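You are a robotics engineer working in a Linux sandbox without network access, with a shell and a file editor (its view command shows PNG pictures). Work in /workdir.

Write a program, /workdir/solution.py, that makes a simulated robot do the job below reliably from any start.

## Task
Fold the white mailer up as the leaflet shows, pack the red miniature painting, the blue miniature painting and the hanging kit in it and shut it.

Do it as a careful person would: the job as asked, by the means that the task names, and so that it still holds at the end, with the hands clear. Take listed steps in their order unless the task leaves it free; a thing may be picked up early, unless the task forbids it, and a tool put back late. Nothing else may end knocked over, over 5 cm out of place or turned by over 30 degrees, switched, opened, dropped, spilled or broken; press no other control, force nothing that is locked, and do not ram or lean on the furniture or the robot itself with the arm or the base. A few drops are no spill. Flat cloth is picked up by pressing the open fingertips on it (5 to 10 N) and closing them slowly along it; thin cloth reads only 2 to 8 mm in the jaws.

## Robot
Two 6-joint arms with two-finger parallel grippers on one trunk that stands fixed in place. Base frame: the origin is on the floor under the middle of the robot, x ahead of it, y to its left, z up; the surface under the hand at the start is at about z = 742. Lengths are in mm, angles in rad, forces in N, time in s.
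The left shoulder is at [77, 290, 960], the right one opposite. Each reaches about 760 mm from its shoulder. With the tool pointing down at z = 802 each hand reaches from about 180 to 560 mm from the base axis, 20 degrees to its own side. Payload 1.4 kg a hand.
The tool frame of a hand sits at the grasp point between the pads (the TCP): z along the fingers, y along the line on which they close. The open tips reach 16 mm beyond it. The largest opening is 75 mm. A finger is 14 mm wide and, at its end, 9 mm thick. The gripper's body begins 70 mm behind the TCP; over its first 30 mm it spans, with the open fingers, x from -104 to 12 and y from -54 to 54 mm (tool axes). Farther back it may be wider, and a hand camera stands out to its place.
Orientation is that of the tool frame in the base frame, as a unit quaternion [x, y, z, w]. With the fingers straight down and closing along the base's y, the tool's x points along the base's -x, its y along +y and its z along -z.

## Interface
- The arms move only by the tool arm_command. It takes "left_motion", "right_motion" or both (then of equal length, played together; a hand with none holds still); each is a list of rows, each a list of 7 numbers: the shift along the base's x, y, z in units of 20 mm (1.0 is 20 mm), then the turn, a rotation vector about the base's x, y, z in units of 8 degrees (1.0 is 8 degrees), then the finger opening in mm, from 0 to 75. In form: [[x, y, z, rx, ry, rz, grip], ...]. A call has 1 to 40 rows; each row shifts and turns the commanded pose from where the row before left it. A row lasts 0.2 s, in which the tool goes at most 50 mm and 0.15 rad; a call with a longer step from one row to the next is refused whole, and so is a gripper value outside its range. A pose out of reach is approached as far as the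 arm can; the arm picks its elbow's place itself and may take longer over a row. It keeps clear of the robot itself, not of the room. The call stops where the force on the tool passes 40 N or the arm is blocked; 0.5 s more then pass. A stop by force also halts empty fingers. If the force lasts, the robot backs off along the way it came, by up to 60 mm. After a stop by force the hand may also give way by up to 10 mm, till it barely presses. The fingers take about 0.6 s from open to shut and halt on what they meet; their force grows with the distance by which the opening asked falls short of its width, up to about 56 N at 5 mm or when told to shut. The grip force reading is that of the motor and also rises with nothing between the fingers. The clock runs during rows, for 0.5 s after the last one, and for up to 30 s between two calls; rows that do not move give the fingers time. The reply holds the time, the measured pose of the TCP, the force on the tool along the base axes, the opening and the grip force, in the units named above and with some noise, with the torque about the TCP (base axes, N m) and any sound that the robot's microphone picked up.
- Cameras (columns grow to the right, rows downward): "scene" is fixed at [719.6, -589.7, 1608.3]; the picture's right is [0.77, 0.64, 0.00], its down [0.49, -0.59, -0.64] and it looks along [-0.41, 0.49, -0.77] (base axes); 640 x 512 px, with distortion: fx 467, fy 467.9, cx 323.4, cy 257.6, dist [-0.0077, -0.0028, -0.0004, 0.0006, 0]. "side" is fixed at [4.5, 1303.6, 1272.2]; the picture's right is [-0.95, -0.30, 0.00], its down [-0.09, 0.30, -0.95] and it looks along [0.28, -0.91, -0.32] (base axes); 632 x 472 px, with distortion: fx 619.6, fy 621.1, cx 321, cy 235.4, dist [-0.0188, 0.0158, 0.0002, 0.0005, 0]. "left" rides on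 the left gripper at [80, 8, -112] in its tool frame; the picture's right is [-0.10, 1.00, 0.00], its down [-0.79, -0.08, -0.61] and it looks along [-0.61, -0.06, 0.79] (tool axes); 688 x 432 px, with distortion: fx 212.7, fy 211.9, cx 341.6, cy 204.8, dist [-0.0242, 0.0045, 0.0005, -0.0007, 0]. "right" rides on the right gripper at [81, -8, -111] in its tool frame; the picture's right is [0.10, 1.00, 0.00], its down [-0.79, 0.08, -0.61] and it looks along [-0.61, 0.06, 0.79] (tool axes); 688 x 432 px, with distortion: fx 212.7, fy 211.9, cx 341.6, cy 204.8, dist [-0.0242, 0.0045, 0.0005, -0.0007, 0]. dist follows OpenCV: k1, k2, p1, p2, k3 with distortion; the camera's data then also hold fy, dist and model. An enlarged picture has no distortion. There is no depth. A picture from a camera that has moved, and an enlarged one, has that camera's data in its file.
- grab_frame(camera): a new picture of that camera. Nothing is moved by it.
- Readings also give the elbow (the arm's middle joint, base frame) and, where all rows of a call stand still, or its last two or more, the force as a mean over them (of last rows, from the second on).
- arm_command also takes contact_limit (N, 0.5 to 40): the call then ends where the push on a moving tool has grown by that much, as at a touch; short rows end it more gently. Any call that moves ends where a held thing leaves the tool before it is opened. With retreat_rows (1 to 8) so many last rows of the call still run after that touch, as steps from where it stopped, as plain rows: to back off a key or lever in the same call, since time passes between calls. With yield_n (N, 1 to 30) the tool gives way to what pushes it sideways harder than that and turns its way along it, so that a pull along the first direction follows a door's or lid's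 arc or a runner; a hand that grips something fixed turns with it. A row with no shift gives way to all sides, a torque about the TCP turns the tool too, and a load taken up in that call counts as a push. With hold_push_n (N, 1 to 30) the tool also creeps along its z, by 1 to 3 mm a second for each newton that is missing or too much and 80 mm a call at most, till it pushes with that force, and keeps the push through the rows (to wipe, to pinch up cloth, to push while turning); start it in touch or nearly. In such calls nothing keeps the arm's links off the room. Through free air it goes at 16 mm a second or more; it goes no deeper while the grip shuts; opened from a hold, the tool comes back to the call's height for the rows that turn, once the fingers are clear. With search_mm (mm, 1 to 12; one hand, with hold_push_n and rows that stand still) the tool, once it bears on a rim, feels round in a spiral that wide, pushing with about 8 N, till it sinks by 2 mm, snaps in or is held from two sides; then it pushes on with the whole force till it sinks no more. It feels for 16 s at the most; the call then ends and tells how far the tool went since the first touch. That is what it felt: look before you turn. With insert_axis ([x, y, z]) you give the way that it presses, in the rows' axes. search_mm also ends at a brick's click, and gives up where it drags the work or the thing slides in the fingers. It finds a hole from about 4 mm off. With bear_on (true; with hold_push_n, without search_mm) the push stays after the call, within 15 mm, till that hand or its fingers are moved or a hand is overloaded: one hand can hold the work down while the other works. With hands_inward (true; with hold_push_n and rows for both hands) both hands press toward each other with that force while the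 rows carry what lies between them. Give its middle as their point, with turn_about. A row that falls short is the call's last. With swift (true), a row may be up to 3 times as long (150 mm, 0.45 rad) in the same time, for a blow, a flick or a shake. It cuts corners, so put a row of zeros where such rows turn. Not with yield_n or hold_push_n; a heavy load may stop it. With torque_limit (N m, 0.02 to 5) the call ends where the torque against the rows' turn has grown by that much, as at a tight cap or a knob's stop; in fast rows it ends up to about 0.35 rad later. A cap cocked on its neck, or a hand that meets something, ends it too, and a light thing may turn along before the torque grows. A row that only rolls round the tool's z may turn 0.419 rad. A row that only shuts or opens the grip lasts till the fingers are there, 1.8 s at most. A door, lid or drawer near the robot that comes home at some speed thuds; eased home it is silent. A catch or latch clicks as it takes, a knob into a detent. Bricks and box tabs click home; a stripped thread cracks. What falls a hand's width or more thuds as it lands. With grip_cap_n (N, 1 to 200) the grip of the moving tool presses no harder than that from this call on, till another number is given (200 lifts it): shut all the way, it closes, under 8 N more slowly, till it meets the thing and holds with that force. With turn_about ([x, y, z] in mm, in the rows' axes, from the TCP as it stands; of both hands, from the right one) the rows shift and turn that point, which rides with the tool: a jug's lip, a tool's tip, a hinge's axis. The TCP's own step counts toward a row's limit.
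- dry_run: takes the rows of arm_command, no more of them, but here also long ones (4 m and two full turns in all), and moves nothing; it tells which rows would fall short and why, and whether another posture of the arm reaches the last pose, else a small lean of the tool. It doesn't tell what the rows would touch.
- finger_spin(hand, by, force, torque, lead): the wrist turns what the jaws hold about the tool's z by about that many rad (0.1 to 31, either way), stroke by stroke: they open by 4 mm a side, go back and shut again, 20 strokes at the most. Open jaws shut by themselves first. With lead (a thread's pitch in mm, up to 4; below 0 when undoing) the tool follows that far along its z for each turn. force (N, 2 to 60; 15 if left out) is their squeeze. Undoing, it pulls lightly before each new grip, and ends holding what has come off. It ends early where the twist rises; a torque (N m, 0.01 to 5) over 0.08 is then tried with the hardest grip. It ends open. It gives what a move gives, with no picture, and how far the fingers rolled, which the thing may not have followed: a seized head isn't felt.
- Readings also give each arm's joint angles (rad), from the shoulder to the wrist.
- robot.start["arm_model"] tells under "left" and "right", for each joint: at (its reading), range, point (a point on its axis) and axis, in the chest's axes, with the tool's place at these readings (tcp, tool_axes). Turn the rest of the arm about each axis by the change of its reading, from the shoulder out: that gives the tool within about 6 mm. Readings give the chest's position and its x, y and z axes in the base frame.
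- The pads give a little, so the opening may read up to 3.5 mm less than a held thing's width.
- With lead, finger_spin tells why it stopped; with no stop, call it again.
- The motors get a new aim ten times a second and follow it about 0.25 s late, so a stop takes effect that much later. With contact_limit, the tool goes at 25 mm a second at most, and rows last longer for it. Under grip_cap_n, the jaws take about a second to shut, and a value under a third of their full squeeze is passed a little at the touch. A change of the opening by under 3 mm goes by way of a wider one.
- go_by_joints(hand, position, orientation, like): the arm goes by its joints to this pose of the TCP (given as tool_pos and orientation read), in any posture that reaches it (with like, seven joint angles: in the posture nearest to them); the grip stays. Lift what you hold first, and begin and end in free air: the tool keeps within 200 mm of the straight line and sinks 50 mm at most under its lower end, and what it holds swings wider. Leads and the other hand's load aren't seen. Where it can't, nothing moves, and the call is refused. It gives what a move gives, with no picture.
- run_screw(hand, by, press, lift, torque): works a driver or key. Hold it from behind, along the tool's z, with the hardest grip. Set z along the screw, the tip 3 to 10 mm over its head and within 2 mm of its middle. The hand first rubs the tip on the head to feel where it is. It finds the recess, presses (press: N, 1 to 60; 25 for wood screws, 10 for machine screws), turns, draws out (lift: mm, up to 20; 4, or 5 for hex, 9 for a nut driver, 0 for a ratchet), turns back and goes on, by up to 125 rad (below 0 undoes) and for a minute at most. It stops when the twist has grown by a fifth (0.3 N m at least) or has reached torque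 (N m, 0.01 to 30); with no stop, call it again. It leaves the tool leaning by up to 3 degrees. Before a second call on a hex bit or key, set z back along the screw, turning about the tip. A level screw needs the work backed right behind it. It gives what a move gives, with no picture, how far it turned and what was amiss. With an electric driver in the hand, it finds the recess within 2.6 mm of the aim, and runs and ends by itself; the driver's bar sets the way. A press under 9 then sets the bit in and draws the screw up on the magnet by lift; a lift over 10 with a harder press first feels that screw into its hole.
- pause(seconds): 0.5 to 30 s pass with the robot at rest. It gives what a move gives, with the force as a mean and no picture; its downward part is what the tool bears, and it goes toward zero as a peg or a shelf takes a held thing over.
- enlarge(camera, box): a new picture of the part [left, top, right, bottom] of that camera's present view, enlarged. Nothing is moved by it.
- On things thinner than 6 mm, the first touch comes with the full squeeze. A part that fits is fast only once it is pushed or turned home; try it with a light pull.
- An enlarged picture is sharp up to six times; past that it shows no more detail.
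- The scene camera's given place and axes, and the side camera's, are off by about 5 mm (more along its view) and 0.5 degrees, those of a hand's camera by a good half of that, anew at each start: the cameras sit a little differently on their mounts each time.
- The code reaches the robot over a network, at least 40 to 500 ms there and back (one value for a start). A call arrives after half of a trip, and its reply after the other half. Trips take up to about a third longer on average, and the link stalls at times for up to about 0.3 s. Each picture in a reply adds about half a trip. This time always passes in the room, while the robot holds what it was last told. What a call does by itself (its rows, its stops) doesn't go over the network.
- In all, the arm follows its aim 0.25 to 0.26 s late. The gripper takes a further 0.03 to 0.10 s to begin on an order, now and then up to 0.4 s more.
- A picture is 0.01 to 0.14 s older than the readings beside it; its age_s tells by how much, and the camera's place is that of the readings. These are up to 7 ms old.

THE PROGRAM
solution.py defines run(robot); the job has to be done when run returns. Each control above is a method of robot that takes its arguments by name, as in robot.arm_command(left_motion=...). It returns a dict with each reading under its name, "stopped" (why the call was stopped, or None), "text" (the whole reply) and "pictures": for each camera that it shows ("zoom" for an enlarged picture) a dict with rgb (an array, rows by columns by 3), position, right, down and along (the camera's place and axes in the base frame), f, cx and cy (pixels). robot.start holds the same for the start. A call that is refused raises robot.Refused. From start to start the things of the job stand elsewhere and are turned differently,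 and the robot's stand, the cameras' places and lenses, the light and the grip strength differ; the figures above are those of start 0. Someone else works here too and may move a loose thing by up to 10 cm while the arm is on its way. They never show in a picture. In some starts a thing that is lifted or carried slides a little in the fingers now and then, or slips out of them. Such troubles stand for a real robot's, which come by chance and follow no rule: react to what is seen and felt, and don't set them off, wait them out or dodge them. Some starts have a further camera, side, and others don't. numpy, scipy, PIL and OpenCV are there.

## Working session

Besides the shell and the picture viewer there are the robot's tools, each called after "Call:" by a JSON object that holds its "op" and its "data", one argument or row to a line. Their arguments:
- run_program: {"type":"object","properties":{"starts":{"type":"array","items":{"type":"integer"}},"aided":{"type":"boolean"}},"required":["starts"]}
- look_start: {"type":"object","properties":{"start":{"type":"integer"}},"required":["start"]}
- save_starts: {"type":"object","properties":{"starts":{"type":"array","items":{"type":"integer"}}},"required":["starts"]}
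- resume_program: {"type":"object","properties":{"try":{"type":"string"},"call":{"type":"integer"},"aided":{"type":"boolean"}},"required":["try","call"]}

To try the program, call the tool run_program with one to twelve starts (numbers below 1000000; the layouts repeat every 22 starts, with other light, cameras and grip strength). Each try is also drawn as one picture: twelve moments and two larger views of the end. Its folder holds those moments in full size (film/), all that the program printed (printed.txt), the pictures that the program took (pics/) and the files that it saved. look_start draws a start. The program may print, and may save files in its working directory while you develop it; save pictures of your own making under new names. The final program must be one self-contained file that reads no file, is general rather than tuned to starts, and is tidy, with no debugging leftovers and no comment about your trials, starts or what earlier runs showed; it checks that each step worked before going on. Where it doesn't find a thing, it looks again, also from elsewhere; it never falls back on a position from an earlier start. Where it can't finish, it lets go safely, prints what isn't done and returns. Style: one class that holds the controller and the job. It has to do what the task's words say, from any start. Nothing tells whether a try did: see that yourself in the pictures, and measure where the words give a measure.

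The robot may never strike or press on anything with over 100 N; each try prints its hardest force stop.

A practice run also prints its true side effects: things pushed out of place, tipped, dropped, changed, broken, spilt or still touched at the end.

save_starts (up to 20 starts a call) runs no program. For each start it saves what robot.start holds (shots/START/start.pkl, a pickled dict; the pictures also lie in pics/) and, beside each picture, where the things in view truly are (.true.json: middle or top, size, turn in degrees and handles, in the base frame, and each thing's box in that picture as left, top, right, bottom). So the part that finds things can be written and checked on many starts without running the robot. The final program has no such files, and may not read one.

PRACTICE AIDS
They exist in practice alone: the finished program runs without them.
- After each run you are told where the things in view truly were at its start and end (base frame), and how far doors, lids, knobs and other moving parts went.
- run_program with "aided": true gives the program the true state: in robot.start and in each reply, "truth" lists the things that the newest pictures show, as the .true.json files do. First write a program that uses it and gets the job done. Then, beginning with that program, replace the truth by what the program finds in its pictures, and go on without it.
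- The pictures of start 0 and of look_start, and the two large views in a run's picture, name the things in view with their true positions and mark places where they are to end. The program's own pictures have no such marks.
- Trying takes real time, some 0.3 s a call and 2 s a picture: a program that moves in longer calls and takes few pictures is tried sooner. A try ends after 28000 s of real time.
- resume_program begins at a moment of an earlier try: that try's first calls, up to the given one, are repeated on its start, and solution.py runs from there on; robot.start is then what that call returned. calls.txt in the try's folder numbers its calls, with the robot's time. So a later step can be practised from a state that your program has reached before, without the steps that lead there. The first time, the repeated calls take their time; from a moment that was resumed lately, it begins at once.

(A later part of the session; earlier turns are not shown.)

```bash
cd /workdir; cat src/a_head.py src/b_ctl.py
```

```text
"""Folds the white mailer, packs the two paintings and the hanging kit into it and shuts it.

Room frame: x to the robot's right, y ahead of it, z up from the table (mm, degrees).
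Mailer frame: origin under the middle of its floor, x to its right wall, y to its back wall.
"""
import itertools
import re
from collections import namedtuple

import cv2
import numpy as np
from scipy.ndimage import map_coordinates
from scipy.signal import fftconvolve
from scipy.spatial.distance import cdist
from scipy.spatial.transform import Rotation


def rot(vector):
    return cv2.Rodrigues(np.array(vector, float))[0]


def unrot(matrix):
    return Rotation.from_matrix(matrix[:3, :3]).as_rotvec()


def spin(axis, degrees):
    return rot(np.eye(3)['xyz'.index(axis)] * np.radians(degrees))


def pose(turn, place):
    matrix = np.eye(4)
    matrix[:3, :3], matrix[:3, 3] = turn, place
    return matrix


def flat(x, y, heading=0.0):
    """A pose on the table."""
    return pose(spin('z', heading), (x, y, 0))


def up(height):
    return pose(np.eye(3), (0, 0, height))


def unflat(matrix):
    return np.array([matrix[0, 3], matrix[1, 3], np.degrees(np.arctan2(matrix[1, 0], matrix[0, 0]))])


def carry(matrix, points):
    return np.asarray(points, float) @ matrix[:3, :3].T + matrix[:3, 3]


def polar(radius, degrees):
    return radius * np.array([np.cos(np.radians(degrees)), np.sin(np.radians(degrees))])


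def wrap(degrees, period=360):
    return (degrees + period / 2) % period - period / 2


def refine(misses, guess, rounds, soft):
    """Least squares that heeds misses beyond `soft` less and less. Gives the fit, its misses and its weight matrix."""
    guess = np.array(guess, float)
    for _ in range(rounds):
        now = misses(guess)
        heed = 1 / np.sqrt(1 + (now / soft) ** 2)
        slopes = np.array([(misses(guess + 0.01 * unit) - now) * 100 * heed for unit in np.eye(len(guess))])
        weight = slopes @ slopes.T + 1e-6 * np.eye(len(guess))
        guess -= np.linalg.solve(weight, slopes @ (now * heed))
    return guess, misses(guess), weight


def mirrored(half):
    return half + [(-x, y) for x, y in half[::-1] if x]


inv = np.linalg.inv
norm = np.linalg.norm

HANDS = ('left', 'right')
SIGN = {'left': -1, 'right': 1}
OTHER = {'left': 'right', 'right': 'left'}
ROOM = pose(spin('z', -90), (0, 0, 742))  # the room frame in the robot's base frame
JOINTS = [0, 1, 3, 4, 5, 6]
SPRINGS = np.array([80, 80, 80, 10, 10, 10])  # stiffness of the joints, N m per rad
FRICTION = np.radians([.15, .35, .22, .25, .23, .2])  # the lag that their friction causes
DOWN = np.array([[0., -1, 0], [-1, 0, 0], [0, 0, -1]])  # fingers down, camera toward the robot
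TIP = 16.0  # from the TCP to the fingertips
PAD = 8.4  # thickness of a fingertip
CARD = 2.8
WALL = 73.0

# The blank, panel by panel: parent, a point of the crease, its axis, outline when flat.
PANELS = {
    'floor': (None, (0, 0), (1, 0), mirrored([(93.5, -56.5), (93.5, 56.5)])),
    'front': ('floor', (0, -56.5), (-1, 0), mirrored(
        [(0, -118.6), (5.4, -120), (9.6, -124), (11.1, -129.6), (90.3, -129.6), (90.3, -56.5)])),
    'back': ('floor', (0, 56.5), (1, 0), mirrored([(90.3, 56.5), (90.3, 130.2)])),
    'lid': ('back', (0, 130), (1, 0), mirrored([(82.6, 130), (82.6, 240.5)])),
    'flap': ('lid', (0, 240.5), (1, 0), mirrored(
        [(77.3, 240.5), (77.3, 286.3), (76, 293), (71.3, 300.7), (64, 305.6), (55, 307.3)]))}
SIDE_PANELS = {
    'front ear': ('front', 90, [(90, -127.5), (117.5, -125.8), (142.2, -111.8), (142.2, -64.2), (138.3, -60.3),
                                (90, -60.3)]),
    'back ear': ('back', 90, [(90, 60.3), (138.3, 60.3), (142.2, 64.2), (142.2, 111.8), (117.5, 125.8), (90, 127.5)]),
    'outer': ('floor', 93.5, [(93.5, -58), (166.5, -58), (166.5, 58), (93.5, 58)]),
    'top': ('outer', 166.5, [(166.5, -53.7), (173, -53.7), (173, 53.7), (166.5, 53.7)]),
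    'inner': ('top', 173, [(173, -53.5), (244, -50.7), (244, -41), (247, -38.5), (247, -21), (244, -18.5),
                           (244, 18.5), (247, 21), (247, 38.5), (244, 41), (244, 50.7), (173, 53.5)]),
    'wing': ('lid', 82.6, [(82.6, 132.8), (92.7, 134.3), (105, 139), (113, 144), (121, 150.6), (135, 164.8),
                           (146, 179.6), (145.8, 210.8), (82.6, 233.6)])}
PANELS.update({
    f'{hand} {name}': (f'{hand} {parent}' if parent in SIDE_PANELS else parent, (SIGN[hand] * crease, 0),
                       (0, -SIGN[hand]), [(SIGN[hand] * x, y) for x, y in outline][::SIGN[hand]])
    for hand in HANDS for name, (parent, crease, outline) in SIDE_PANELS.items()})
LID_PANELS = ['lid', 'flap', 'left wing', 'right wing']

# A stop on a hand's way: pose, opening, the force to push with, and where that force acts
# (how far across the jaws, and how far behind the fingertips).
Stop = namedtuple('Stop', 'pose opening push across behind', defaults=(None, (0, 0, 0), 0.0, 0.0))

# What is packed, in this order: size, and colour (hue, its spread, least saturation).
GOODS = {'red miniature painting': ((75, 52, 16), (0, 16, 110)),
         'blue miniature painting': ((75, 52, 16), (217, 25, 80)),
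         'hanging kit': ((70, 44, 16), (50, 10, 130))}


class Packer:
    """The controller of both arms, their eyes, and the job."""

    def __init__(self, robot):
        self.robot = robot
        self.reading = {key: value for key, value in robot.start.items() if key != 'pictures'}
        self.chain = {hand: self.read_chain(robot.start, hand) for hand in HANDS}
        self.errors = {hand: np.zeros(24) for hand in HANDS}
        self.command = {hand: self.read_pose(hand) for hand in HANDS}
        self.grip = {hand: min(75.0, self.reading[f'{hand}_width']) for hand in HANDS}
        self.droop = {hand: np.zeros(6) for hand in HANDS}
        self.adrift = set()  # hands whose call ended early, so that their commanded pose is known only roughly
        self.box = None  # the mailer's pose
        self.bend = dict.fromkeys(PANELS, 0.0)  # the angle of each panel's crease
        self.goods = {}
        self.clicks = 0

    # ------------------------------------------------------------ kinematics

    @staticmethod
    def read_chain(start, hand):
        model = start['arm_model'][hand]
        chest = inv(ROOM) @ pose(np.eye(3), start['chest position'])
        axes = np.array(model['axis'], float)[JOINTS] @ chest[:3, :3].T
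        tool = pose(Rotation.from_matrix(np.array(model['tool_axes']).T).as_matrix(), model['tcp'])
        return {'at': np.array(model['at'])[JOINTS], 'range': np.array(model['range'])[JOINTS],
                'points': carry(chest, np.array(model['point'])[JOINTS]),
                'axes': axes / norm(axes, axis=1)[:, None], 'tool': chest @ tool}

    def forward(self, hand, joints):
        """The tool's pose, the joints' axes and a point on each, as the motors have them."""
        chain, link, axes, points = self.chain[hand], np.eye(4), [], []
        for axis, point, angle in zip(chain['axes'], chain['points'], joints - chain['at']):
            axes.append(link[:3, :3] @ axis)
            points.append(carry(link, point))
            turn = rot(axis * angle)
            link = link @ pose(turn, point - turn @ point)
        return link @ chain['tool'], np.array(axes), np.array(points)

    def inverse(self, hand, goal, joints=None):
        """Joint angles for a pose, and the miss that is left."""
        limits = self.chain[hand]['range']
        joints = np.array([0.5, 0.5, 1.4, 1.0, 1.55, 0.5]) if joints is None else joints.copy()
        for _ in range(60):
            tool, axes, points = self.forward(hand, joints)
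            miss = np.r_[goal[:3, 3] - tool[:3, 3], 200 * unrot(goal[:3, :3] @ tool[:3, :3].T)]
            if norm(miss) < 0.05:
                break
            jacobian = np.vstack([np.cross(axes, tool[:3, 3] - points).T, 200 * axes.T])
            step = np.linalg.solve(jacobian.T @ jacobian + 25 * np.eye(6), jacobian.T @ miss)
            before = joints
            joints = np.clip(joints + step * min(1, 0.4 / np.abs(step).max()), limits[:, 0] + .06, limits[:, 1] - .06)
            if np.abs(joints - before).max() < 1e-4:
                break
        return joints, norm(miss)

    def true_pose(self, hand, joints, errors=None):
        """The tool's pose with the joints' offsets, their sag and the shoulder's misplacement."""
        errors = self.errors[hand] if errors is None else errors
        tool, axes, points = self.forward(hand, joints)
        order = np.arange(6)[:, None]
        levers = (carry(tool, (-44, 0, -110)) - points + (order < 3) * (points[3] - points)
                  + (order < 2) * 1.3 * (points[2] - points))
        load = (axes * np.cross(levers, (0, 0, -1))).sum(1) / 100
        turn, middle = rot(np.radians(errors[12:15])), np.array([0, 400, 0])
        shoulder = pose(turn, middle - turn @ middle + errors[15:18])
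        return shoulder @ self.forward(hand, joints + np.radians(errors[:6] + errors[6:12] * load))[0]

    def read_pose(self, hand):
        turn = Rotation.from_quat(self.reading[f'{hand}_orientation']).as_matrix()
        return inv(ROOM) @ pose(turn, self.reading[f'{hand}_tool_pos'])

    def read_joints(self, hand):
        return self.inverse(hand, self.read_pose(hand), np.array(self.reading[f'{hand}_joint angles'])[JOINTS])[0]

    def where(self, hand):
        return self.true_pose(hand, self.read_joints(hand))

    def motor_joints(self, hand, goal):
        """The readings at which the tool truly is at the goal, or as near as it gets, and the miss."""
        joints, asked = None, goal
        for _ in range(3):
            joints, miss = self.inverse(hand, asked, joints)
            asked = goal @ inv(self.true_pose(hand, joints)) @ self.forward(hand, joints)[0]
        return joints, miss

    def wind_up(self, hand, joints, push, across, behind):
        """How far beyond their angles the soft joints must be sent for a fingertip to push with a force."""
        tool, axes, points = self.forward(hand, joints)
        return np.cross(axes, carry(tool, (0, -SIGN[hand] * across, TIP - behind)) - points) @ push / 1000 / SPRINGS

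    def order_pose(self, hand, joints):
        limits = self.chain[hand]['range']
        return self.forward(hand, np.clip(joints, limits[:, 0] + .06, limits[:, 1] - .06))[0]

    @staticmethod
    def aim(hand, place, lean=0.0, pitch=0.0, roll=0.0, across=0.0, back=0.0):
        """A tool pose, written for the right hand and mirrored for the left.

        The fingertips point inward by lean and ahead by pitch; roll turns the camera outward. The point that
        comes to the place lies level with the tips, `across` from the middle of the jaws (outward at roll 0)
        and `back` toward the camera.
        """
        turn = spin('y', lean) @ spin('x', pitch) @ spin('z', roll) @ DOWN
        goal = pose(turn, np.array(place, float) - turn @ (back, -across, TIP))
        return goal if hand == 'right' else np.diag([-1., 1, 1, 1]) @ goal @ np.diag([1., -1, 1, 1])

    @staticmethod
    def finger_points(opening, spacing=9):
        points = []
        for z in np.arange(TIP, -67, -spacing):
            slope = np.interp(-z, (-16, 15, 37, 49), (-6, -35, -59, -98))
            thick = np.interp(-z, (-16, 55), (PAD, 21))
            points += [(x, side * (opening / 2 + depth), z) for side in (-1, 1) for depth in (0, thick)
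                       for x in np.linspace(slope, 6, int((6 - slope) / spacing) + 2)]
        return np.array(points)

    def hull(self, hand, goal, opening):
        """The arm at a pose as parts made of balls (middles, radius); None if it is out of reach."""
        joints, miss = self.inverse(hand, goal)
        if miss > 1:
            return None
        _, axes, points = self.forward(hand, joints)

        def block(low, high):
            return carry(goal, list(itertools.product(*(np.linspace(a, b, int((b - a) / 15) + 2)
                                                        for a, b in zip(low, high)))))

        return {'fingers': (carry(goal, self.finger_points(opening)), 0),
                'body': (block((-101, -51, -97), (9, 51, -73)), 4),
                'camera': (block((76, -17, -134), (100, 17, -110)), 4),
                'bracket': (carry(goal, np.linspace((-20, 0, -150), (80, 0, -135), 8)), 10),
                'motor': (carry(goal, np.linspace((-44, 0, -110), (-44, 0, -200), 7)), 32),
                'wrist': (np.r_[np.linspace(points[4] - 20 * axes[4], points[4], 3),
                                np.linspace(points[3] - 20 * axes[3], points[3] + 20 * axes[3], 4)], 35),
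                'forearm': (np.linspace(points[2], points[3], 12), 30)}

    @staticmethod
    def gap(one, other):
        """The distance between two hulls."""
        return min(cdist(a, b).min() - r - s for a, r in one.values() for b, s in other.values())

    @staticmethod
    def trunk_gap(hull):
        low, high = np.array([-400, -110, 98]), np.array([400, 145, 131])
        return min(norm(np.maximum(0, np.maximum(low - points, points - high)), axis=1).min() - radius
                   for part, (points, radius) in hull.items() if part != 'forearm')

    def margin(self, hand, goal, opening=0):
        """How much room an arm has at a pose: to the trunk, to the table and to its joints' ends."""
        hull = self.hull(hand, goal, opening)
        if hull is None:
            return -99.0
        joints, (low, high) = self.inverse(hand, goal)[0], self.chain[hand]['range'].T
        return min(self.trunk_gap(hull) - 18, 3 * np.degrees(np.minimum(joints - low, high - joints).min() - .06),
                   *(points[:, 2].min() - radius for part, (points, radius) in hull.items() if part != 'fingers'))

    # ------------------------------------------------------------ motion

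    def call(self, control, **arguments):
        reply = getattr(self.robot, control)(**arguments)
        self.reading.update({key: value for key, value in reply.items() if key != 'pictures'})
        self.clicks += reply['text'].count('click')
        return reply

    def rows(self, hand, stops, step, turn):
        """The rows that lead through the stops, each with the number of its stop."""
        rows, here, grip = [], self.command[hand], self.grip[hand]
        for number, (goal, opening) in enumerate(stops):
            grip = grip if opening is None else opening
            shift = ROOM[:3, :3] @ (goal[:3, 3] - here[:3, 3])
            twist = ROOM[:3, :3] @ unrot(goal[:3, :3] @ here[:3, :3].T)
            count = int(max(1, np.ceil(norm(shift) / step), np.ceil(norm(twist) / turn)))
            row = [*(shift / count / 20).tolist(), *(np.degrees(twist) / count / 8).tolist(), float(grip)]
            rows += [(row, number)] * count
            here = goal
        return rows

    def play(self, stops, step=30, turn=0.13, **options):
        """Takes the motors through their stops; False if the call ended early.

        Card that leaves the jaws ends a call too, and then the hands go on to the stops that are left.
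        """
        rows = {hand: self.rows(hand, path, step, turn) for hand, path in stops.items()}
        count = max(map(len, rows.values()))
        rows = {hand: part + [([0.0] * 6 + part[-1][0][6:], part[-1][1])] * (count - len(part))
                for hand, part in rows.items()}
        for first in range(0, count, 40):
            motions = {f'{hand}_motion': [row for row, _ in part[first:first + 40]] for hand, part in rows.items()}
            reply = self.call('arm_command', **motions, **options)
            short = re.search(r'\(row (\d+):[^)]*short by', reply['text'])
            ended = short or re.search(r'row (\d+)', reply['stopped'] or '')
            done = min(count, first + (int(ended[1]) if ended else 40))
            for hand, part in rows.items():
                for row, _ in part[first:done]:
                    twist, shift = np.radians(row[3:6]) * 8 @ ROOM[:3, :3], 20 * np.array(row[:3]) @ ROOM[:3, :3]
                    self.command[hand] = pose(rot(twist) @ self.command[hand][:3, :3], self.command[hand][:3, 3] + shift)
                    self.grip[hand] = row[6]
                if reply['stopped']:
                    self.command[hand] = self.read_pose(hand)
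            if short or reply['stopped']:
                self.adrift |= set(stops)
                return 'left the tool' in (reply['stopped'] or '') and self.play(
                    {hand: path[rows[hand][done - 1][1]:] for hand, path in stops.items()}, step, turn, **options)
        return True

    def move(self, paths, frame=np.eye(4), settle=0, slack=30, **options):
        """Moves hands through true poses, given in the frame. A stop is a pose or a Stop."""
        stops, wanted, sent = {}, {}, {}
        for hand, path in paths.items():
            stops[hand], before = [], self.read_joints(hand)
            for stop in path if isinstance(path, list) else [path]:
                stop = Stop(*stop) if isinstance(stop, tuple) else Stop(stop)
                wanted[hand], miss = self.motor_joints(hand, frame @ stop.pose)
                if miss > slack:
                    raise RuntimeError(f'a place is out of reach of the {hand} hand')
                sent[hand] = (wanted[hand] + self.lag(hand, wanted[hand] - before)
                              + self.wind_up(hand, wanted[hand], frame[:3, :3] @ stop.push, stop.across, stop.behind))
                stops[hand].append((self.order_pose(hand, sent[hand]), stop.opening))
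                before = wanted[hand]
        arrived = self.play(stops, **options)
        for _ in range(settle):
            late = [hand for hand in paths
                    if norm((self.forward(hand, wanted[hand])[0] - self.read_pose(hand))[:3, 3]) > 1.2]
            if not late or not arrived:
                break
            for hand in late:
                sent[hand] += wanted[hand] - self.read_joints(hand)
            arrived = self.play({hand: [(self.order_pose(hand, sent[hand]), None)] for hand in late})
        return arrived

    def travel(self, goals, frame=np.eye(4), **options):
        """Takes free hands straight to their goals, each wrist turning the way that its joints allow."""
        paths = {}
        for hand, stop in goals.items():
            expected = self.order_pose(hand, self.read_joints(hand) + self.droop[hand])
            if hand in self.adrift or norm((expected - self.command[hand])[:3, 3]) > 8:
                self.anchor(hand)
            stop = Stop(*stop) if isinstance(stop, tuple) else Stop(stop)
            here, goal = self.where(hand), frame @ stop.pose
            start, end = self.read_joints(hand), self.motor_joints(hand, goal)[0]
            shares = np.linspace(0, 1, int(np.abs(end - start).max() / 0.8) + 2)[1:]
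            paths[hand] = [Stop(pose(self.true_pose(hand, start + share * (end - start))[:3, :3],
                                     here[:3, 3] + share * (goal - here)[:3, 3]), stop.opening) for share in shares]
        return self.move(paths, step=45, turn=0.14, **options)

    def lag(self, hand, travel):
        """By how much the joints, held back by friction and weight, end short of their orders."""
        return self.droop[hand] + FRICTION * np.tanh(travel / 0.004)

    def anchor(self, hand):
        """Orders a free hand to its own place in absolute terms, so that its commanded pose is known exactly."""
        goal = self.order_pose(hand, self.read_joints(hand) + self.droop[hand])
        place = ROOM @ goal
        self.call('go_by_joints', hand=hand, position=place[:3, 3].tolist(),
                  orientation=Rotation.from_matrix(place[:3, :3]).as_quat().tolist(),
                  like=self.reading[f'{hand}_joint angles'])
        self.command[hand] = goal
        self.adrift -= {hand}

    def shift(self, offsets, opening=None, **options):
        """Moves hands by offsets in the room, from where they were last sent."""
        return self.play({hand: [(pose(np.eye(3), offset) @ self.command[hand], opening)]
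                          for hand, offset in offsets.items()}, **options)

    def jaws(self, hand, opening, force=200):
        """Opens or shuts the jaws and tells how wide they then are."""
        self.play({hand: [(self.command[hand], opening)] * 2}, grip_cap_n=force)
        return self.reading[f'{hand}_width']
```

```bash
cd /workdir; cat src/c_eye.py src/d_cal.py
```

```text
    # ------------------------------------------------------------ pictures

    def picture(self, camera):
        view = dict(self.call('grab_frame', camera=camera)['pictures'][camera], camera=camera)
        turn = Rotation.from_matrix(np.array([view['right'], view['down'], view['along']]).T).as_matrix()
        view['pose'] = inv(ROOM) @ pose(turn, view['position'])
        if camera in HANDS:
            view['joints'], view['mount'] = self.read_joints(camera), inv(self.read_pose(camera)) @ view['pose']
            view['pose'] = self.camera_pose(view, self.errors[camera])
        view['colour'] = view['rgb'].astype(np.float32)
        return view

    def camera_pose(self, view, errors):
        mount = view['mount'] @ pose(rot(np.radians(errors[18:21])), errors[21:24])
        return self.true_pose(view['camera'], view['joints'], errors) @ mount

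    @staticmethod
    def project(view, points, camera=None):
        """Pixels of points; those behind the lens or far out of its field land far off the picture."""
        camera = view['pose'] if camera is None else camera
        local = (np.asarray(points, float) - camera[:3, 3]) @ camera[:3, :3]
        depth = np.maximum(local[..., 2], 1e-3)
        x, y = np.clip(local[..., 0] / depth, -50, 50), np.clip(local[..., 1] / depth, -50, 50)
        k1, k2, p1, p2, k3 = view.get('dist', (0, 0, 0, 0, 0))
        r2 = np.minimum(x * x + y * y, 5)
        gain = 1 + r2 * (k1 + r2 * (k2 + r2 * k3))
        x, y = x * gain + 2 * p1 * x * y + p2 * (r2 + 2 * x * x), y * gain + p1 * (r2 + 2 * y * y) + 2 * p2 * x * y
        return np.stack([view['f'] * x + view['cx'], view.get('fy', view['f']) * y + view['cy']], -1)

    @staticmethod
    def sample(view, pixels):
        """Colours at pixels; black off the picture."""
        where = [pixels[..., 1], pixels[..., 0]]
        return np.stack([map_coordinates(view['colour'][..., band], where, order=1) for band in range(3)], -1)

    @staticmethod
    def warmth(colour):
        return (colour[..., 0] - colour[..., 2]) / (colour.sum(-1) + 10)

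    def is_wood(self, colour):
        return (self.warmth(colour) > 0.095) & (colour[..., 0] > 45)

    def is_card(self, colour):
        return (np.abs(self.warmth(colour)) < 0.085) & (colour[..., 2] > 85)

    # ------------------------------------------------------------ the mailer's shape

    @staticmethod
    def panel_poses(bend):
        """For each panel, the motion that takes it from the flat blank's middle plane to its place."""
        poses = {}
        for name, (parent, point, axis, _) in PANELS.items():
            turn, point = rot(np.radians(bend[name]) * np.r_[axis, 0.]), np.r_[point, 0.]
            above = poses[parent] if parent else pose(np.eye(3), (0, 0, CARD / 2))
            poses[name] = above @ pose(turn, point - turn @ point)
        return poses

    @staticmethod
    def rim(name, spacing):
        """Points along a panel's outline, and the outline's direction at each."""
        outline = np.array(PANELS[name][3], float)
        points, directions = [], []
        for start, end in zip(outline, np.roll(outline, -1, 0)):
            length = norm(end - start)
            count = max(1, int(length / spacing)) if length > 5 else 0
            points += [np.r_[start + (end - start) * (index + .5) / count, 0] for index in range(count)]
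            directions += [np.r_[end - start, 0] / length] * count
        return np.array(points), np.array(directions)

    def silhouette(self, view, box, bend, camera=None):
        """Where the mailer's outline shows in a view: panel, point on it, pixel and outward direction."""
        poses = {name: box @ motion for name, motion in self.panel_poses(bend).items()}
        eye = (view['pose'] if camera is None else camera)[:3, 3]
        size = np.array(view['rgb'].shape[1::-1])
        cover, found = np.zeros(size[::-1], np.uint8), []
        for name, motion in poses.items():
            points, directions = self.rim(name, 4)
            pixels = self.project(view, carry(motion, points), camera)
            along = self.project(view, carry(motion, points + directions), camera) - pixels
            outward = np.c_[-along[:, 1], along[:, 0]] / (norm(along, axis=1)[:, None] + 1e-9)
            outward *= np.sign(carry(inv(motion), eye)[2])
            rise = self.project(view, carry(motion, points + (0, 0, 1)), camera) - pixels
            points[:, 2] = np.sign((rise * outward).sum(1)) * CARD / 2
            pixels = self.project(view, carry(motion, points), camera)
            cv2.fillPoly(cover, [np.round(pixels).astype(np.int32)], 1)
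            found.append((np.full(len(points), name, object), points, pixels, outward))
        names, points, pixels, outward = map(np.concatenate, zip(*found))
        keep = ((pixels > 6) & (pixels < size - 7)).all(1)
        for distance in (3, 5):
            beyond = np.clip(np.round(pixels + distance * outward).astype(int), 0, size - 1)
            keep &= cover[beyond[:, 1], beyond[:, 0]] == 0
        return names[keep], points[keep], pixels[keep], outward[keep]

    def edges(self, view, pixels, outward, reach):
        """Seeks the step from card to table along each direction; tells where it was found and how far off."""
        offsets = np.arange(-reach - 4, reach + 4.01, 0.5)
        colour = self.sample(view, pixels[:, None] + offsets[None, :, None] * outward[:, None])
        step = colour[:, 6:-10, 2] - colour[:, 10:-6, 2]
        fitting = (self.warmth(colour[:, 2:-14]) < 0.08) & self.is_wood(colour[:, 16:])
        score = np.where(fitting, step / (1 + (offsets[8:-8] / reach) ** 2), 0)
        rows, best = np.arange(len(pixels)), score.argmax(1)
        found = (score[rows, best] > 14) & (best > 0) & (best < score.shape[1] - 1)
        best = np.clip(best, 1, score.shape[1] - 2)
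        before, peak, after = (step[rows, best + index] for index in (-1, 0, 1))
        fine = np.clip((before - after) / (2 * (before - 2 * peak + after) - 1e-6), -1, 1)
        return found, offsets[8:-8][best] + fine / 2

    def search_blank(self, views):
        """The flat blank's rough pose, and how well it matches (0 to 1)."""
        cell = 5
        xs, ys = np.arange(-700, 701, cell), np.arange(50, 901, cell)
        grid = np.stack(np.meshgrid(xs, ys, [CARD]), -1)[:, :, 0]
        colours = [self.sample(view, self.project(view, grid)) for view in views]
        votes = sum(self.is_card(colour).astype(float) - self.is_wood(colour) for colour in colours)
        votes = np.clip(votes, -1, 1)
        matches = []
        for heading in range(-180, 180, 4):
            shape = np.zeros((141, 141), np.uint8)
            for *_, outline in PANELS.values():
                corners = np.array(outline) @ spin('z', heading)[:2, :2].T / cell + 70
                cv2.fillPoly(shape, [np.round(corners).astype(np.int32)], 1)
            border = cv2.dilate(shape, np.ones((13, 13))) - shape
            score = fftconvolve(votes, (shape / shape.sum() - border / border.sum())[::-1, ::-1], 'same') / 2
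            row, column = np.unravel_index(score.argmax(), score.shape)
            matches.append((score[row, column], xs[column], ys[row], heading))
        score, *place = max(matches)
        return flat(*place), score

    def fit_camera(self, view):
        """The camera's pose in the frame of the flat blank, with a weight matrix; None if the fit is poor."""
        camera = inv(self.box) @ view['pose']
        for reach in (28, 16, 8, 4, 3):
            names, points, pixels, outward = self.silhouette(view, np.eye(4), self.bend, camera)
            found, offsets = self.edges(view, pixels, outward, reach)
            found &= ~np.isin(names, LID_PANELS)
            if found.sum() < 60:
                return None
            points, outward = points[found] + (0, 0, CARD / 2), outward[found]
            seen = pixels[found] + offsets[found, None] * outward

            def misses(change):
                moved = camera @ pose(rot(change[:3] / 200), change[3:])
                return ((self.project(view, points, moved) - seen) * outward).sum(1)

            change, left, weight = refine(misses, np.zeros(6), 5, reach / 6)
            camera = camera @ pose(rot(change[:3] / 200), change[3:])
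        if np.median(np.abs(left)) > 0.4:
            return None
        spread = inv(weight) + np.diag([.3, .3, .3, .4, .4, .4]) ** 2
        return camera, inv(np.linalg.cholesky(spread))

    def fit_errors(self, sightings):
        """Fits the errors of both arms and the blank's pose to the camera poses that the blank revealed."""
        expected = np.repeat([1.5, .6, .7, 4, .3, 2.5], [6, 6, 3, 3, 3, 3])

        def misses(guess):
            errors, box = dict(zip(HANDS, guess[3:].reshape(2, 24))), flat(*guess[:3])
            parts = [errors[hand] / expected for hand in HANDS]
            for view, camera, weight in sightings:
                gap = inv(box @ camera) @ self.camera_pose(view, errors[view['camera']])
                parts.append(weight @ np.r_[200 * unrot(gap), gap[:3, 3]])
            return np.concatenate(parts)

        guess = refine(misses, np.r_[unflat(self.box), self.errors['left'], self.errors['right']], 1, 1e3)[0]
        guess, left, _ = refine(misses, guess, 3, 3)
        self.box, self.errors = flat(*guess[:3]), dict(zip(HANDS, guess[3:].reshape(2, 24)))
        return norm(left[48:].reshape(-1, 6), axis=1)


    # ------------------------------------------------------------ finding the goods

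    def spot(self, view, name, base=0.0):
        """One of the goods as a view shows it, lying at a height: its pose and the fit's miss; None if unseen."""
        hue, saturation, value = np.moveaxis(cv2.cvtColor(view['rgb'], cv2.COLOR_RGB2HSV_FULL).astype(float), -1, 0)
        size, (middle, spread, vivid) = GOODS[name]
        mask = (np.abs(wrap(hue * 360 / 256 - middle)) < spread) & (saturation > vivid) & (value > 35)
        mask = cv2.morphologyEx(mask.astype(np.uint8), cv2.MORPH_CLOSE, np.ones((3, 3)))
        mask = cv2.morphologyEx(mask, cv2.MORPH_OPEN, np.ones((3, 3)))
        corners = np.array(list(itertools.product((-.5, .5), (-.5, .5), (0, 1)))) * size + (0, 0, base)
        directions, fits = polar(1, np.arange(0, 360, 10)), []
        for patch in sorted(cv2.findContours(mask, cv2.RETR_EXTERNAL, cv2.CHAIN_APPROX_SIMPLE)[0], key=cv2.contourArea)[-4:]:
            pixels = patch[:, 0].astype(float)
            ray = np.r_[((pixels.min(0) + pixels.max(0)) / 2 - (view['cx'], view['cy'])) / view['f'], 1]
            depth = (base + 8 - view['pose'][2, 3]) / (view['pose'][2, :3] @ ray)
            x, y, _ = carry(view['pose'], ray * depth)
            if depth < 0 or abs(x) > 640 or not 150 < y < 720 or cv2.contourArea(patch) * (depth / view['f']) ** 2 < 700:
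                continue
            extent = (pixels @ directions).max(0) + 0.5

            def misses(guess):
                return (self.project(view, carry(flat(*guess), corners)) @ directions).max(0) - extent

            for heading in (0, 45, 90, 135):
                place, left, _ = refine(misses, (x, y, heading), 8, 1.5)
                fits.append((np.abs(left).mean() * depth / view['f'], *place))
        if not fits or min(fits)[0] > 12:
            return None
        return flat(*min(fits)[1:]), min(fits)[0]
    # ------------------------------------------------------------ getting ready

    def rest_pose(self, hand):
        return self.aim(hand, (290, 330, 205), 0, 0, 20)

    def rest(self):
        self.travel({hand: (self.rest_pose(hand), 75) for hand in HANDS})

    def calibrate(self):
        """Finds the flat blank, then learns the errors of arms and cameras by viewing it from many sides."""
        for hand in HANDS:
            self.anchor(hand)
        self.move({hand: (self.rest_pose(hand), 75) for hand in HANDS})
        views = [self.picture(camera) for camera in (*HANDS, 'scene')]
        self.box, match = self.search_blank(views)
        if match < 0.4:
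            raise RuntimeError('the flat mailer is not to be seen')
        stands = [((170, 400, 150), 0, 0, 90), ((100, 410, 110), 35, 10, 90), ((130, 460, 120), 10, 30, 45),
                  ((240, 380, 110), -25, 15, 20), ((130, 340, 100), 10, 0, -30), ((90, 330, 90), 45, 0, 0),
                  ((150, 280, 120), 5, -28, 85), ((130, 330, 150), 0, -12, 30)]
        sightings, views = [], views[:2]
        for count, stand in enumerate([None] + stands):
            if stand:
                self.move({hand: self.aim(hand, *stand) for hand in HANDS})
                for hand in HANDS:
                    wanted = self.motor_joints(hand, self.aim(hand, *stand))[0]
                    self.droop[hand] += np.clip(wanted - self.read_joints(hand), -.015, .015) / count
                views = [self.picture(hand) for hand in HANDS]
            fits = [(view, self.fit_camera(view)) for view in views]
            sightings += [(view, *fit) for view, fit in fits if fit]
            if sightings:
                left = self.fit_errors(sightings)
        self.note('calibrated', len(sightings), left, *map(np.degrees,self.droop.values()), unflat(self.box))

    def note(self, *words):
        pass

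    mark = sync = note
```

```bash
cd /workdir; cat src/e_fold.py
```

```text
    # ------------------------------------------------------------ folding

    @staticmethod
    def sided(hand, x, y, heading=0.0):
        """A frame on the table, written for the right hand and mirrored for the left."""
        return flat(SIGN[hand] * x, y, SIGN[hand] * heading)

    def press(self, hand, goal, frame, push, opening=None, across=0.0):
        """Comes down on a pose from just above it, then builds up a downward push without sliding."""
        self.move({hand: (up(12) @ goal, opening)}, frame, settle=2)
        self.move({hand: [up(-6) @ goal] * 3}, frame, step=7)
        self.move({hand: Stop(goal, None, (0, 0, -push), across)}, frame, step=8)

    def standing(self, hand, point, lean, pitch, roll):
        """The pose at which shut fingertips stand on a point of the mailer's upper face."""
        x, y, _ = carry(self.box, (*point, 0))
        goal = self.aim(hand, (SIGN[hand] * x, y, CARD), lean, pitch, roll)
        return up(np.abs(goal[2, :2]) @ (6, PAD)) @ goal

    def hold(self, hand, goal, push=18):
        """Pins the mailer to the table."""
        self.travel({hand: (pose(np.eye(3), (0, 0, 40)) @ goal @ up(-60), 0)})
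        self.press(hand, goal, np.eye(4), push)

    def unhold(self, hand, goal):
        self.move({hand: [goal, up(12) @ goal, up(40) @ goal @ up(-70)]})

    def card(self, bend, names=PANELS):
        """Panels at the given angles as a hull."""
        poses, parts = self.panel_poses({**self.bend, **bend}), {}
        for name in names:
            rim = self.rim(name, 8)[0]
            rings = [rim.mean(0) + share * (rim[::skip] - rim.mean(0)) for share, skip in ((1, 1), (.7, 2), (.35, 4))]
            parts[name] = carry(self.box @ poses[name], np.concatenate(rings)), CARD / 2
        return parts

    @staticmethod
    def on_side(outer, rolled, along, off):
        """(x, z) of a point on the right side's inner wall, `off` from its outer face."""
        whole = outer + rolled
        return (np.array([93.5, CARD / 2]) + polar(73, outer) + polar(6.5, outer + rolled / 2)
                + polar(along, whole) + polar(off, whole - 90))

    def finger(self, hand, place, push, lean, pitch, roll):
        """A stop with the inner edge of the shut fingertips at (x, z), pushing with a force in that plane."""
        across = -PAD * np.sign(np.cos(np.radians(roll)))
        return Stop(self.aim(hand, (place[0], 0, place[1]), lean, pitch, roll, across), 0,
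                    (SIGN[hand] * push[0], 0, push[1]), across)

    def behind(self, hand, angle, normal, axial, *stance):
        """A stop with the fingers behind the edge of a wall whose crease is the frame's y axis."""
        place = polar(WALL, angle) + polar(CARD / 2, angle - 90) + (0, CARD / 2) - polar(18, max(90, angle))
        return self.finger(hand, place, polar(normal, angle + 90) - polar(axial, angle), *stance)

    def flick(self, hand, frame, edge, path, force, *stance):
        """Bends a flat panel up by pressing the fingers against its edge and lifting it by friction."""
        def at(place, push=(0, 0), lean=-3):
            return self.finger(hand, place, push, lean, *stance)

        self.move({hand: [at((edge + 8, 40)), at((edge + 8, 8))]}, frame, settle=1)
        self.move({hand: at((edge + 8, -4))}, frame, step=5)
        self.move({hand: [at((edge, -1), (-force - 2, -4)), at((edge, -1), (-force, -4))]}, frame, step=12)
        self.move({hand: [at((edge, 10), (-force, 0))] + [at(*stop) for stop in path]}, frame, step=6)

    def on_front(self, hand, lean, pitch, roll, radius=42, tilt=0, push=(0, 0)):
        """A stop with the front wall between the jaws and the floor tilted up about its back crease."""
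        x, z = polar(113, tilt) + polar(radius, 90 - lean)
        goal = flat(0, 56.5, -90 * SIGN[hand]) @ self.aim(hand, (x, 0, z), lean, pitch, roll)
        return Stop(goal, None, (0, -push[0], push[1]))

    def behind_back(self, angle, lean, normal, axial):
        """A stop with the left fingertips behind the back wall, just below the lid's crease."""
        stop = self.finger('left', polar(62, angle) + polar(CARD / 2, angle - 90) + (0, CARD / 2),
                           polar(normal, angle + 90) - polar(axial, angle), lean, 10, 0)
        frame = flat(0, 56.5, -90)
        return stop._replace(pose=frame @ stop.pose, push=frame[:3, :3] @ stop.push)

    def plan_front(self):
        """Chooses which hand lifts the front wall, and how both hands stand for it."""
        swept = [self.card({'front': angle}, ('front', 'left front ear', 'right front ear')) for angle in (60, 90, 120)]
        lifts, plans = [], []
        for hand, pitch, roll, side in itertools.product(HANDS, (-8, -20, 5, 20), (0, 180), (1, -1)):
            frames = [self.box @ flat(side * x, -56.5, -90 * SIGN[hand]) for x in (-26, 60)]
            poses = [frames[stage] @ self.finger(hand, place, (0, 0), lean, pitch, roll).pose for stage, place, lean in
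                     ((0, (81, 5), -3), (0, (25, 55), 5), (1, (85, 10), 8), (1, (-38, 48), 15))]
            room = min(30, *(self.margin(hand, goal) for goal in poses)) - abs(pitch + 5) / 5
            lifts.append((room, hand, frames, (pitch, roll), side, poses[1::2]))
        for room, hand, frames, stance, side, poses in sorted(lifts, key=lambda lift: -lift[0])[:6]:
            lifters = [self.hull(hand, goal, 0) for goal in poses]
            for lean, pitch, roll in itertools.product((55, 40, 20), (0, 25, -20), (0, 45)):
                goal = self.standing(OTHER[hand], (-42 * side, 22), lean, pitch, roll)
                holder = self.hull(OTHER[hand], goal, 0)
                if all(lifters) and holder:
                    gaps = [(self.gap(holder, lifter) - 45) / 2 for lifter in lifters]
                    gaps += [2 * self.gap(holder, card) for card in swept]
                    plans.append((min(room, self.margin(OTHER[hand], goal), *gaps), hand, frames, stance, goal))
        return max(plans, key=lambda plan: plan[0])

    def raise_front(self):
        """Lifts the front wall off the table and creases it, so that the mailer can be held by it."""
        room, hand, frames, stance, holder = self.plan_front()

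        def at(x, z, lean):
            return self.finger(hand, (x, z), (0, 0), lean, *stance)

        self.note('plan', room, hand, stance)
        self.hold(OTHER[hand], holder, 24)
        self.travel({hand: at(WALL + 8, 60, -3)}, frames[0])
        self.flick(hand, frames[0], WALL, [(polar(WALL, angle), polar(normal, angle + 90) - polar(6, angle), lean)
                                           for angle, normal, lean in ((25, 1.7, 0), (52, 2.7, 5))], 6.5, *stance)
        self.note('flicked')
        self.move({hand: [at(66, 38, 5), at(85, 25, 8)]}, frames[0], step=15)
        self.move({hand: [at(85, 25, 8), at(82, 8, 8)]}, frames[1], step=20)
        self.move({hand: [self.behind(hand, *stop, *stance) for stop in (
            (22, 0, 3, 8), (45, 2.4, 3, 10), (70, 3.4, 1, 12), (95, 5, 1, 15), (108, 6, 2, 15))]}, frames[1], step=12)
        self.note('stroked')
        self.move({hand: [self.behind(hand, 85, 2, 0, 15, *stance), self.behind(hand, 50, 0, 0, 12, *stance),
                          at(60, 110, 8)]}, frames[1], step=20)
        self.unhold(OTHER[hand], holder)
        self.rest()
        self.bend['front'] = 55

    def route(self, goal):
        """Poses of the mailer on its way to a goal: it first slides there, then turns."""
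        start = unflat(self.box)
        count, turn = int(norm(goal[:2] - start[:2]) / 40) + 1, wrap(goal[2] - start[2])
        slide = np.linspace(start, (*goal[:2], start[2]), count + 1)
        return [flat(*place) for place in np.r_[slide, np.linspace(slide[-1], slide[-1] + (0, 0, turn),
                                                                   int(abs(turn) / 6) + 2)[1:]]]

    def pinch_front(self, hand, pitch, roll):
        lean = np.clip(88 - self.bend['front'], 0, 30)
        self.travel({hand: (self.on_front(hand, lean, pitch, roll, 115).pose, 55)}, self.box)
        self.move({hand: self.on_front(hand, lean, pitch, roll)}, self.box, settle=1)
        return 1 < self.jaws(hand, 0) < 6

    def pull(self, hand, pitch, roll, route, lean):
        """Takes the mailer along a route by its front wall, lifted a little."""
        grip = self.on_front(hand, lean, pitch, roll).pose
        self.move({hand: [up(8) @ place @ grip for place in route + route[-1:]] + [route[-1] @ grip]}, step=25, turn=.1)
        self.box = route[-1]

    def release_front(self, hand, pitch, roll, lean):
        self.jaws(hand, 45)
        self.move({hand: self.on_front(hand, lean, pitch, roll, 115)}, self.box)

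    def drag(self, goal, last, hands=HANDS[::-1]):
        """Brings the mailer to a goal in as many grips as it takes, and keeps the last grip."""
        for _ in range(5):
            route, lean = self.route(np.array(goal, float)), np.clip(88 - self.bend['front'], 0, 20)

            def length(stance):
                return len(list(itertools.takewhile(lambda place: min(
                    self.margin(stance[0], place @ self.on_front(stance[0], lean, *stance[1:], radius).pose, 45)
                    for radius in (42, 115)) > 8, route)))

            stances = [last] + list(itertools.product(hands, (0, 15, -15, 30), (180, 0)))
            stance = last if length(last) == len(route) else max(stances, key=length)
            self.note('drag', stance, length(stance), len(route))
            self.travel({OTHER[stance[0]]: self.aim(OTHER[stance[0]], (420, 300, 230), 0, 0, 20)})
            if self.pinch_front(*stance):
                self.pull(*stance, route[:length(stance)], lean)
                if stance == last and length(last) == len(route):
                    return
            self.release_front(*stance, lean)
            self.rest()
            self.look()
        raise RuntimeError('the mailer could not be turned')

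    def fold_back(self):
        """The right hand holds the front wall throughout; the lid points to the left."""
        crease = self.box @ flat(0, 56.5, -90)

        def tilted(tilt, lean, normal=0):
            return self.on_front('right', lean, 30, 0, 42, tilt, polar(normal, tilt + 90))

        def left(x, z, lean, pitch=0):
            return self.aim('left', (x, 0, z), lean, pitch, 0, PAD)

        self.travel({'left': (left(60, 80, 48), 0)}, crease)
        self.press('left', left(32, 4, 52), crease, 15)
        self.move({'right': [tilted(30, 0, 1.5), tilted(60, -5, 2.5), tilted(85, -12, 4), tilted(100, -16, 4.5)]},
                  self.box, step=15, turn=.08)
        self.note('rolled')
        self.move({'right': [tilted(80, -8, 2), tilted(50, 0)]}, self.box, step=20, turn=.1)
        self.move({'left': [left(32, 8, 52), left(130, 45, 52), left(270, 60, 58, 10), left(280, 20, 58, 10)]},
                  crease, step=40)
        self.move({'right': [tilted(25, 0), tilted(0, 0), tilted(0, -5, -4)]}, self.box, step=20, turn=.1)
        self.note('down')
        self.move({'left': left(110, 20, 60, 10)}, crease, step=40)
        for *stop, lean, against in ((45, 60, 0, 0, -5, 0), (70, 58, 2, 1.5, -5, 1), (92, 50, 5, 3, -3, 3),
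                                     (115, 40, 6, 3, 20, 2), (140, 30, 7, 2, 48, 0), (168, 25, 10, 0, 55, 0)):
            self.move({'left': self.behind_back(*stop),
                       'right': self.on_front('right', lean, 30, 0, push=(-against, -5))}, self.box, step=15, turn=.08)
        self.note('over')
        self.call('pause', seconds=30)
        self.move({'left': [self.behind_back(*stop) for stop in ((140, 30, 3, 0), (110, 42, 1, 0), (80, 50, 0, 0))]
                   + [flat(0, 56.5, -90) @ left(45, 20, 50, 10)]}, self.box)
        self.note('back set')

    def fold_front(self):
        """The left fingertips stand on the table behind the back wall, so that the mailer cannot slide."""
        self.press('left', self.aim('left', (16, 0, 0), 50, 10, 0, PAD), self.box @ flat(0, 56.5, -90), 12)
        self.move({'right': [self.on_front('right', lean, 30, 0, push=(0, -push))
                             for lean, push in ((20, 3), (-22, 6), (10, 2))]}, self.box, step=15, turn=.1)
        self.release_front('right', 30, 0, 10)
        self.note('free')
        crease = self.box @ flat(25, -56.5, -90)
        self.move({'right': [(self.aim('right', (75, 0, z), 5, 15), 0) for z in (95, 40)]}, crease)
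        for stop in ((60, 0, 0, 5), (78, 2.5, 2, 3), (97, 5, 3.5, 5), (120, 6, 3, 12), (145, 7, 2, 18), (168, 8.5, 1, 20)):
            self.move({'right': self.behind('right', *stop, 15, 0)}, crease, step=12, turn=.08)
        self.note('over')
        self.call('pause', seconds=30)
        self.move({'right': [self.behind('right', *stop, 15, 0) for stop in ((140, 3, 0, 18), (110, 1, 0, 12), (80, 0, 0, 5))]
                   + [self.aim('right', (30, 0, 120), 5, 15)]}, crease)
        self.note('front set')
        self.move({'left': [self.box @ flat(0, 56.5, -90) @ self.aim('left', (x, 0, z), 50, 10, 0, PAD)
                            for x, z in ((16, 0), (30, 15), (120, 80))]})
        self.rest()

    def touch(self, hand, point, normal, push, lean, pitch=0.0, roll=0.0, opening=0.0, finger=0):
        """A stop with fingertips on a face with this normal, pushing into it; written for the right hand.

        It is both fingertips, shut, or one of them (finger 1: the outer or far one, -1: the other).
        """
        axes, across = self.aim('right', (0, 0, 0), lean, pitch, roll)[:3, :2], finger * (opening + PAD) / 2
        middle = point + axes @ (np.clip(3 * normal @ axes, -1, 1) * (6, PAD / 2 if finger else PAD))
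        return Stop(self.aim(hand, middle, lean, pitch, roll, across), opening, -push * normal * (SIGN[hand], 1, 1), across)

    def on_panel(self, hand, name, bend, x, y, off, push, *stance):
        """A stop on a panel's outer face, at a point of the flat blank; written for the right hand."""
        bend = {**self.bend, **{key.replace(hand, 'right'): self.bend[key] for key in PANELS if hand in key}, **bend}
        motion = self.panel_poses(bend)[name]
        return self.touch(hand, carry(motion, (x, y, -CARD / 2 - off)), -motion[:3, 2], push, *stance)

    def on_wall(self, hand, angle):
        """The pose for holding the front wall, leaning at this angle, near the hand's own end of it."""
        return self.box @ pose(spin('x', 90 - angle), (0, -56.5, CARD / 2)) @ self.aim(hand, (50, 0, 50), 42, 0, 90)

    def grab_front(self, hand):
        """Takes hold of the front wall, stands it upright and presses the mailer to the table by it."""
        goal = self.on_wall(hand, self.bend['front'])
        self.travel({hand: (up(60) @ goal, 60)})
        self.move({hand: goal}, settle=2)
        self.jaws(hand, 0)
        self.move({hand: [Stop(self.on_wall(hand, angle), None, (0, 0, -8)) for angle in (self.bend['front'], 90)]}, step=8)
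        self.bend['front'] = 90

    def let_go(self, hand):
        goal = self.on_wall(hand, 90)
        self.move({hand: [goal, (goal, 50), (goal, 50), (goal, 50), up(70) @ goal]})

    def fold_back_ear(self, hand):
        """Swings the ear round by pushing low on it and a little upward, so that its wall hardly gives."""
        steps = ((self.bend[f'{hand} back ear'], 12, 54, 0, 5), (10, 14, 52, 12, 0), (30, 20, 51, 26, -18),
                 (60, 23, 39, 40, -22), (90, 23, 35, 45, -21), (120, 22, 16, 46, -4), (145, 20, 11, 45, 2), (160, 20, 12, 45, 0))

        def at(step, off=0, force=1):
            angle, height, *stance = steps[step]
            stop = self.on_panel(hand, 'right back ear', {'right back ear': angle}, 131, 56.5 + height, off,
                                 force * (0.8 + angle / 75), *stance)
            return stop._replace(push=stop.push + (0, 0, force * np.interp(angle, (0, 30, 90, 140), (0, 1, 1, 0))))

        first = at(0, 13, 0).pose
        self.travel({hand: (up(25) @ first @ up(-80), 0)}, self.box)
        self.move({hand: first}, self.box, settle=1)
        self.move({hand: [at(step) for step in range(len(steps))]}, self.box, step=12, turn=.1)
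        self.note('back ear over')
        self.call('pause', seconds=3)
        self.move({hand: [at(6, 0, .5), at(5, 0, 0), at(4, 6, 0), at(4, 14, 0).pose @ up(-90)]}, self.box, step=15)
        self.note('back ear set')

    def fold_front_ear(self, hand):
        """Swings the ear round with the far finger of the open jaws, then squeezes it against its wall."""
        def at(angle, force, off=0, height=35):
            x, y = (90, -56.5) + polar(40, angle) + polar(CARD / 2 + off, angle - 90)
            push = polar(force, angle + 90)
            across = 37.5 + PAD * (1 + np.cos(np.radians(angle))) / 2
            goal = self.aim(hand, (x, y, height), 45, 0, 90, across, -6 * np.sin(np.radians(angle)))
            return Stop(goal, 75, (SIGN[hand] * push[0], push[1], 0), across)

        start = self.bend[f'{hand} front ear']
        self.travel({hand: at(start, 0, 18, 110)}, self.box)
        self.move({hand: at(start, 0, 18)}, self.box, settle=1)
        self.move({hand: [at(*stop) for stop in ((start, 0), (35, 1.4), (70, 2.2), (100, 2.6), (130, 3))]}, self.box, step=12)
        self.move({hand: [(self.aim(hand, (x, -55, 35), 45, 0, 90), opening)
                          for x, opening in ((58, 60), (55, 40), (55, 20))]}, self.box, step=8)
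        self.jaws(hand, 0, 15)
        self.note('front ear over')
        self.move({hand: [(self.aim(hand, (55, -55, z), 45, 0, 90), 75) for z in (35, 35, 35, 35, 110)]
                   + [self.aim(hand, (200, -30, 120), 45, 0, 45)]}, self.box, grip_cap_n=200)
        self.note('front ear set')

    def nudge_back(self, hand):
        """Draws the back wall upright by its lid's wing."""
        def at(angle, off=0, push=0, x=122):
            return self.on_panel(hand, 'right wing', {'back': angle}, x, 196, off, push, 50, 8, 0)

        start = self.bend['back']
        self.travel({hand: at(start, 25, 0, 185)}, self.box)
        self.move({hand: [at(start, 25), at(start), at(85, 0, .5), at(94, 0, .7)]}, self.box, step=15)
        self.move({hand: [at(80)]}, self.box, step=5)
        self.move({hand: [at(80, 5), at(80, 5, 0, 190)]}, self.box, step=20)
        self.note('nudged')

    def roll_side(self, hand):
        """Scoops the side strip up while the other hand tips the mailer, and rolls it over the ears."""
        def on(outer, rolled, along, lean, opening=0, force=0, drag=0):
            across, whole = -opening / 2 - np.interp(rolled, (70, 110), (PAD, 0)), outer + rolled
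            (x, z), push = self.on_side(outer, rolled, along, CARD / 2), polar(force, whole + 90) + polar(drag, whole)
            return Stop(self.aim(hand, (x, -8, z), lean, 22, 0, across), opening, (SIGN[hand] * push[0], 0, push[1]), across)

        edge, grip = self.box @ self.sided(hand, -93.5, 0), self.on_wall(OTHER[hand], 90)
        self.travel({hand: on(18, 0, 110, 50)}, self.box)
        self.move({OTHER[hand]: [grip, up(1) @ edge @ pose(spin('y', -10 * SIGN[hand]), (0, 0, 0)) @ inv(edge) @ grip]},
                  turn=.06)
        self.move({hand: [on(7, 0, 95, 55), on(9, 0, 42, 55)]}, self.box, step=20)
        self.move({OTHER[hand]: [grip, Stop(grip, None, (0, 0, -8))]}, turn=.06, step=10)
        self.note('down')
        self.move({hand: [on(*stop) for stop in ((22, 0, 40, 52, 0, 1.8), (38, 0, 36, 45, 0, 1, -.5), (58, 0, 30, 35, 20, 1.4, -1),
                                                 (76, 0, 26, 28, 45, 1.8, -1), (88, 0, 24, 22, 55, 2))]}, self.box, step=12, turn=.08)
        self.note('up')
        for stop in ((90, 15, 24, 22, 55, 7, -3), (90, 32, 23, 20, 55, 12, -4), (90, 52, 17, 13, 55, 11, -4), (90, 78, 15, 5, 55, 12, 0),
                     (90, 100, 13, 2, 55, 14, 2), (90, 105, 26, 0, 55, 8, 4), (90, 118, 30, 0, 55, 9, 3), (90, 137, 33, 0, 52, 8, 3), (90, 157, 36, 0, 38, 5, 2)):
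            self.move({hand: on(*stop)}, self.box, step=10, turn=.08)
            if stop[1] == 100:
                self.call('pause', seconds=12)
            self.note(f'side {stop[1]}')

    def lock_side(self, hand):
        """Squeezes the rolled wall until its tabs are over their slots, then strokes them down till they click."""
        def at(z):
            return self.aim(hand, (92, -12, z), -6, 23)

        clicks = self.clicks
        self.move({hand: (at(38), 38)}, self.box, step=6)
        for force in (12, 15, 10, 17):
            self.move({hand: [(at(20), 34)]}, self.box, step=6)
            self.jaws(hand, 0, force)
            self.note('squeezed')
            if self.clicks == clicks:
                self.move({hand: [Stop(at(16), None, (0, 0, -2 * force))] * 3}, self.box, step=5)
                self.note('stroked')
                self.move({hand: [at(15), (at(15), 24), at(15), at(15)]}, self.box, step=8)
            if self.clicks > clicks:
                break
        self.move({hand: [(at(17), 40), at(17), at(17), at(100)]}, self.box, grip_cap_n=200)
        return self.clicks > clicks

    def seat_side(self, hand):
        goal = self.aim(hand, (87, -12, 78), 0, 23)
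        self.move({hand: [(up(20) @ goal, 0)] * 4 + [goal]}, self.box, step=10)
        self.move({hand: [Stop(goal, None, (0, 0, -30))] * 5}, self.box, step=10)
        self.note('seating')
        self.move({hand: [goal, up(25) @ goal]}, self.box, step=15)
        self.note('seated')

    def fold_end(self, hand):
        """Folds the ears and the double wall at one end, while the other hand holds the front wall."""
        self.grab_front(OTHER[hand])
        self.note('grabbed')
        self.fold_back_ear(hand)
        self.fold_front_ear(hand)
        if hand == 'right':
            self.bend['back'] = 70
            self.nudge_back(hand)
        self.mark(f'{hand} ears')
        self.roll_side(hand)
        self.mark(f'{hand} rolled')
        self.note('locked', self.lock_side(hand))
        self.seat_side(hand)
        self.let_go(OTHER[hand])
        self.rest()
```

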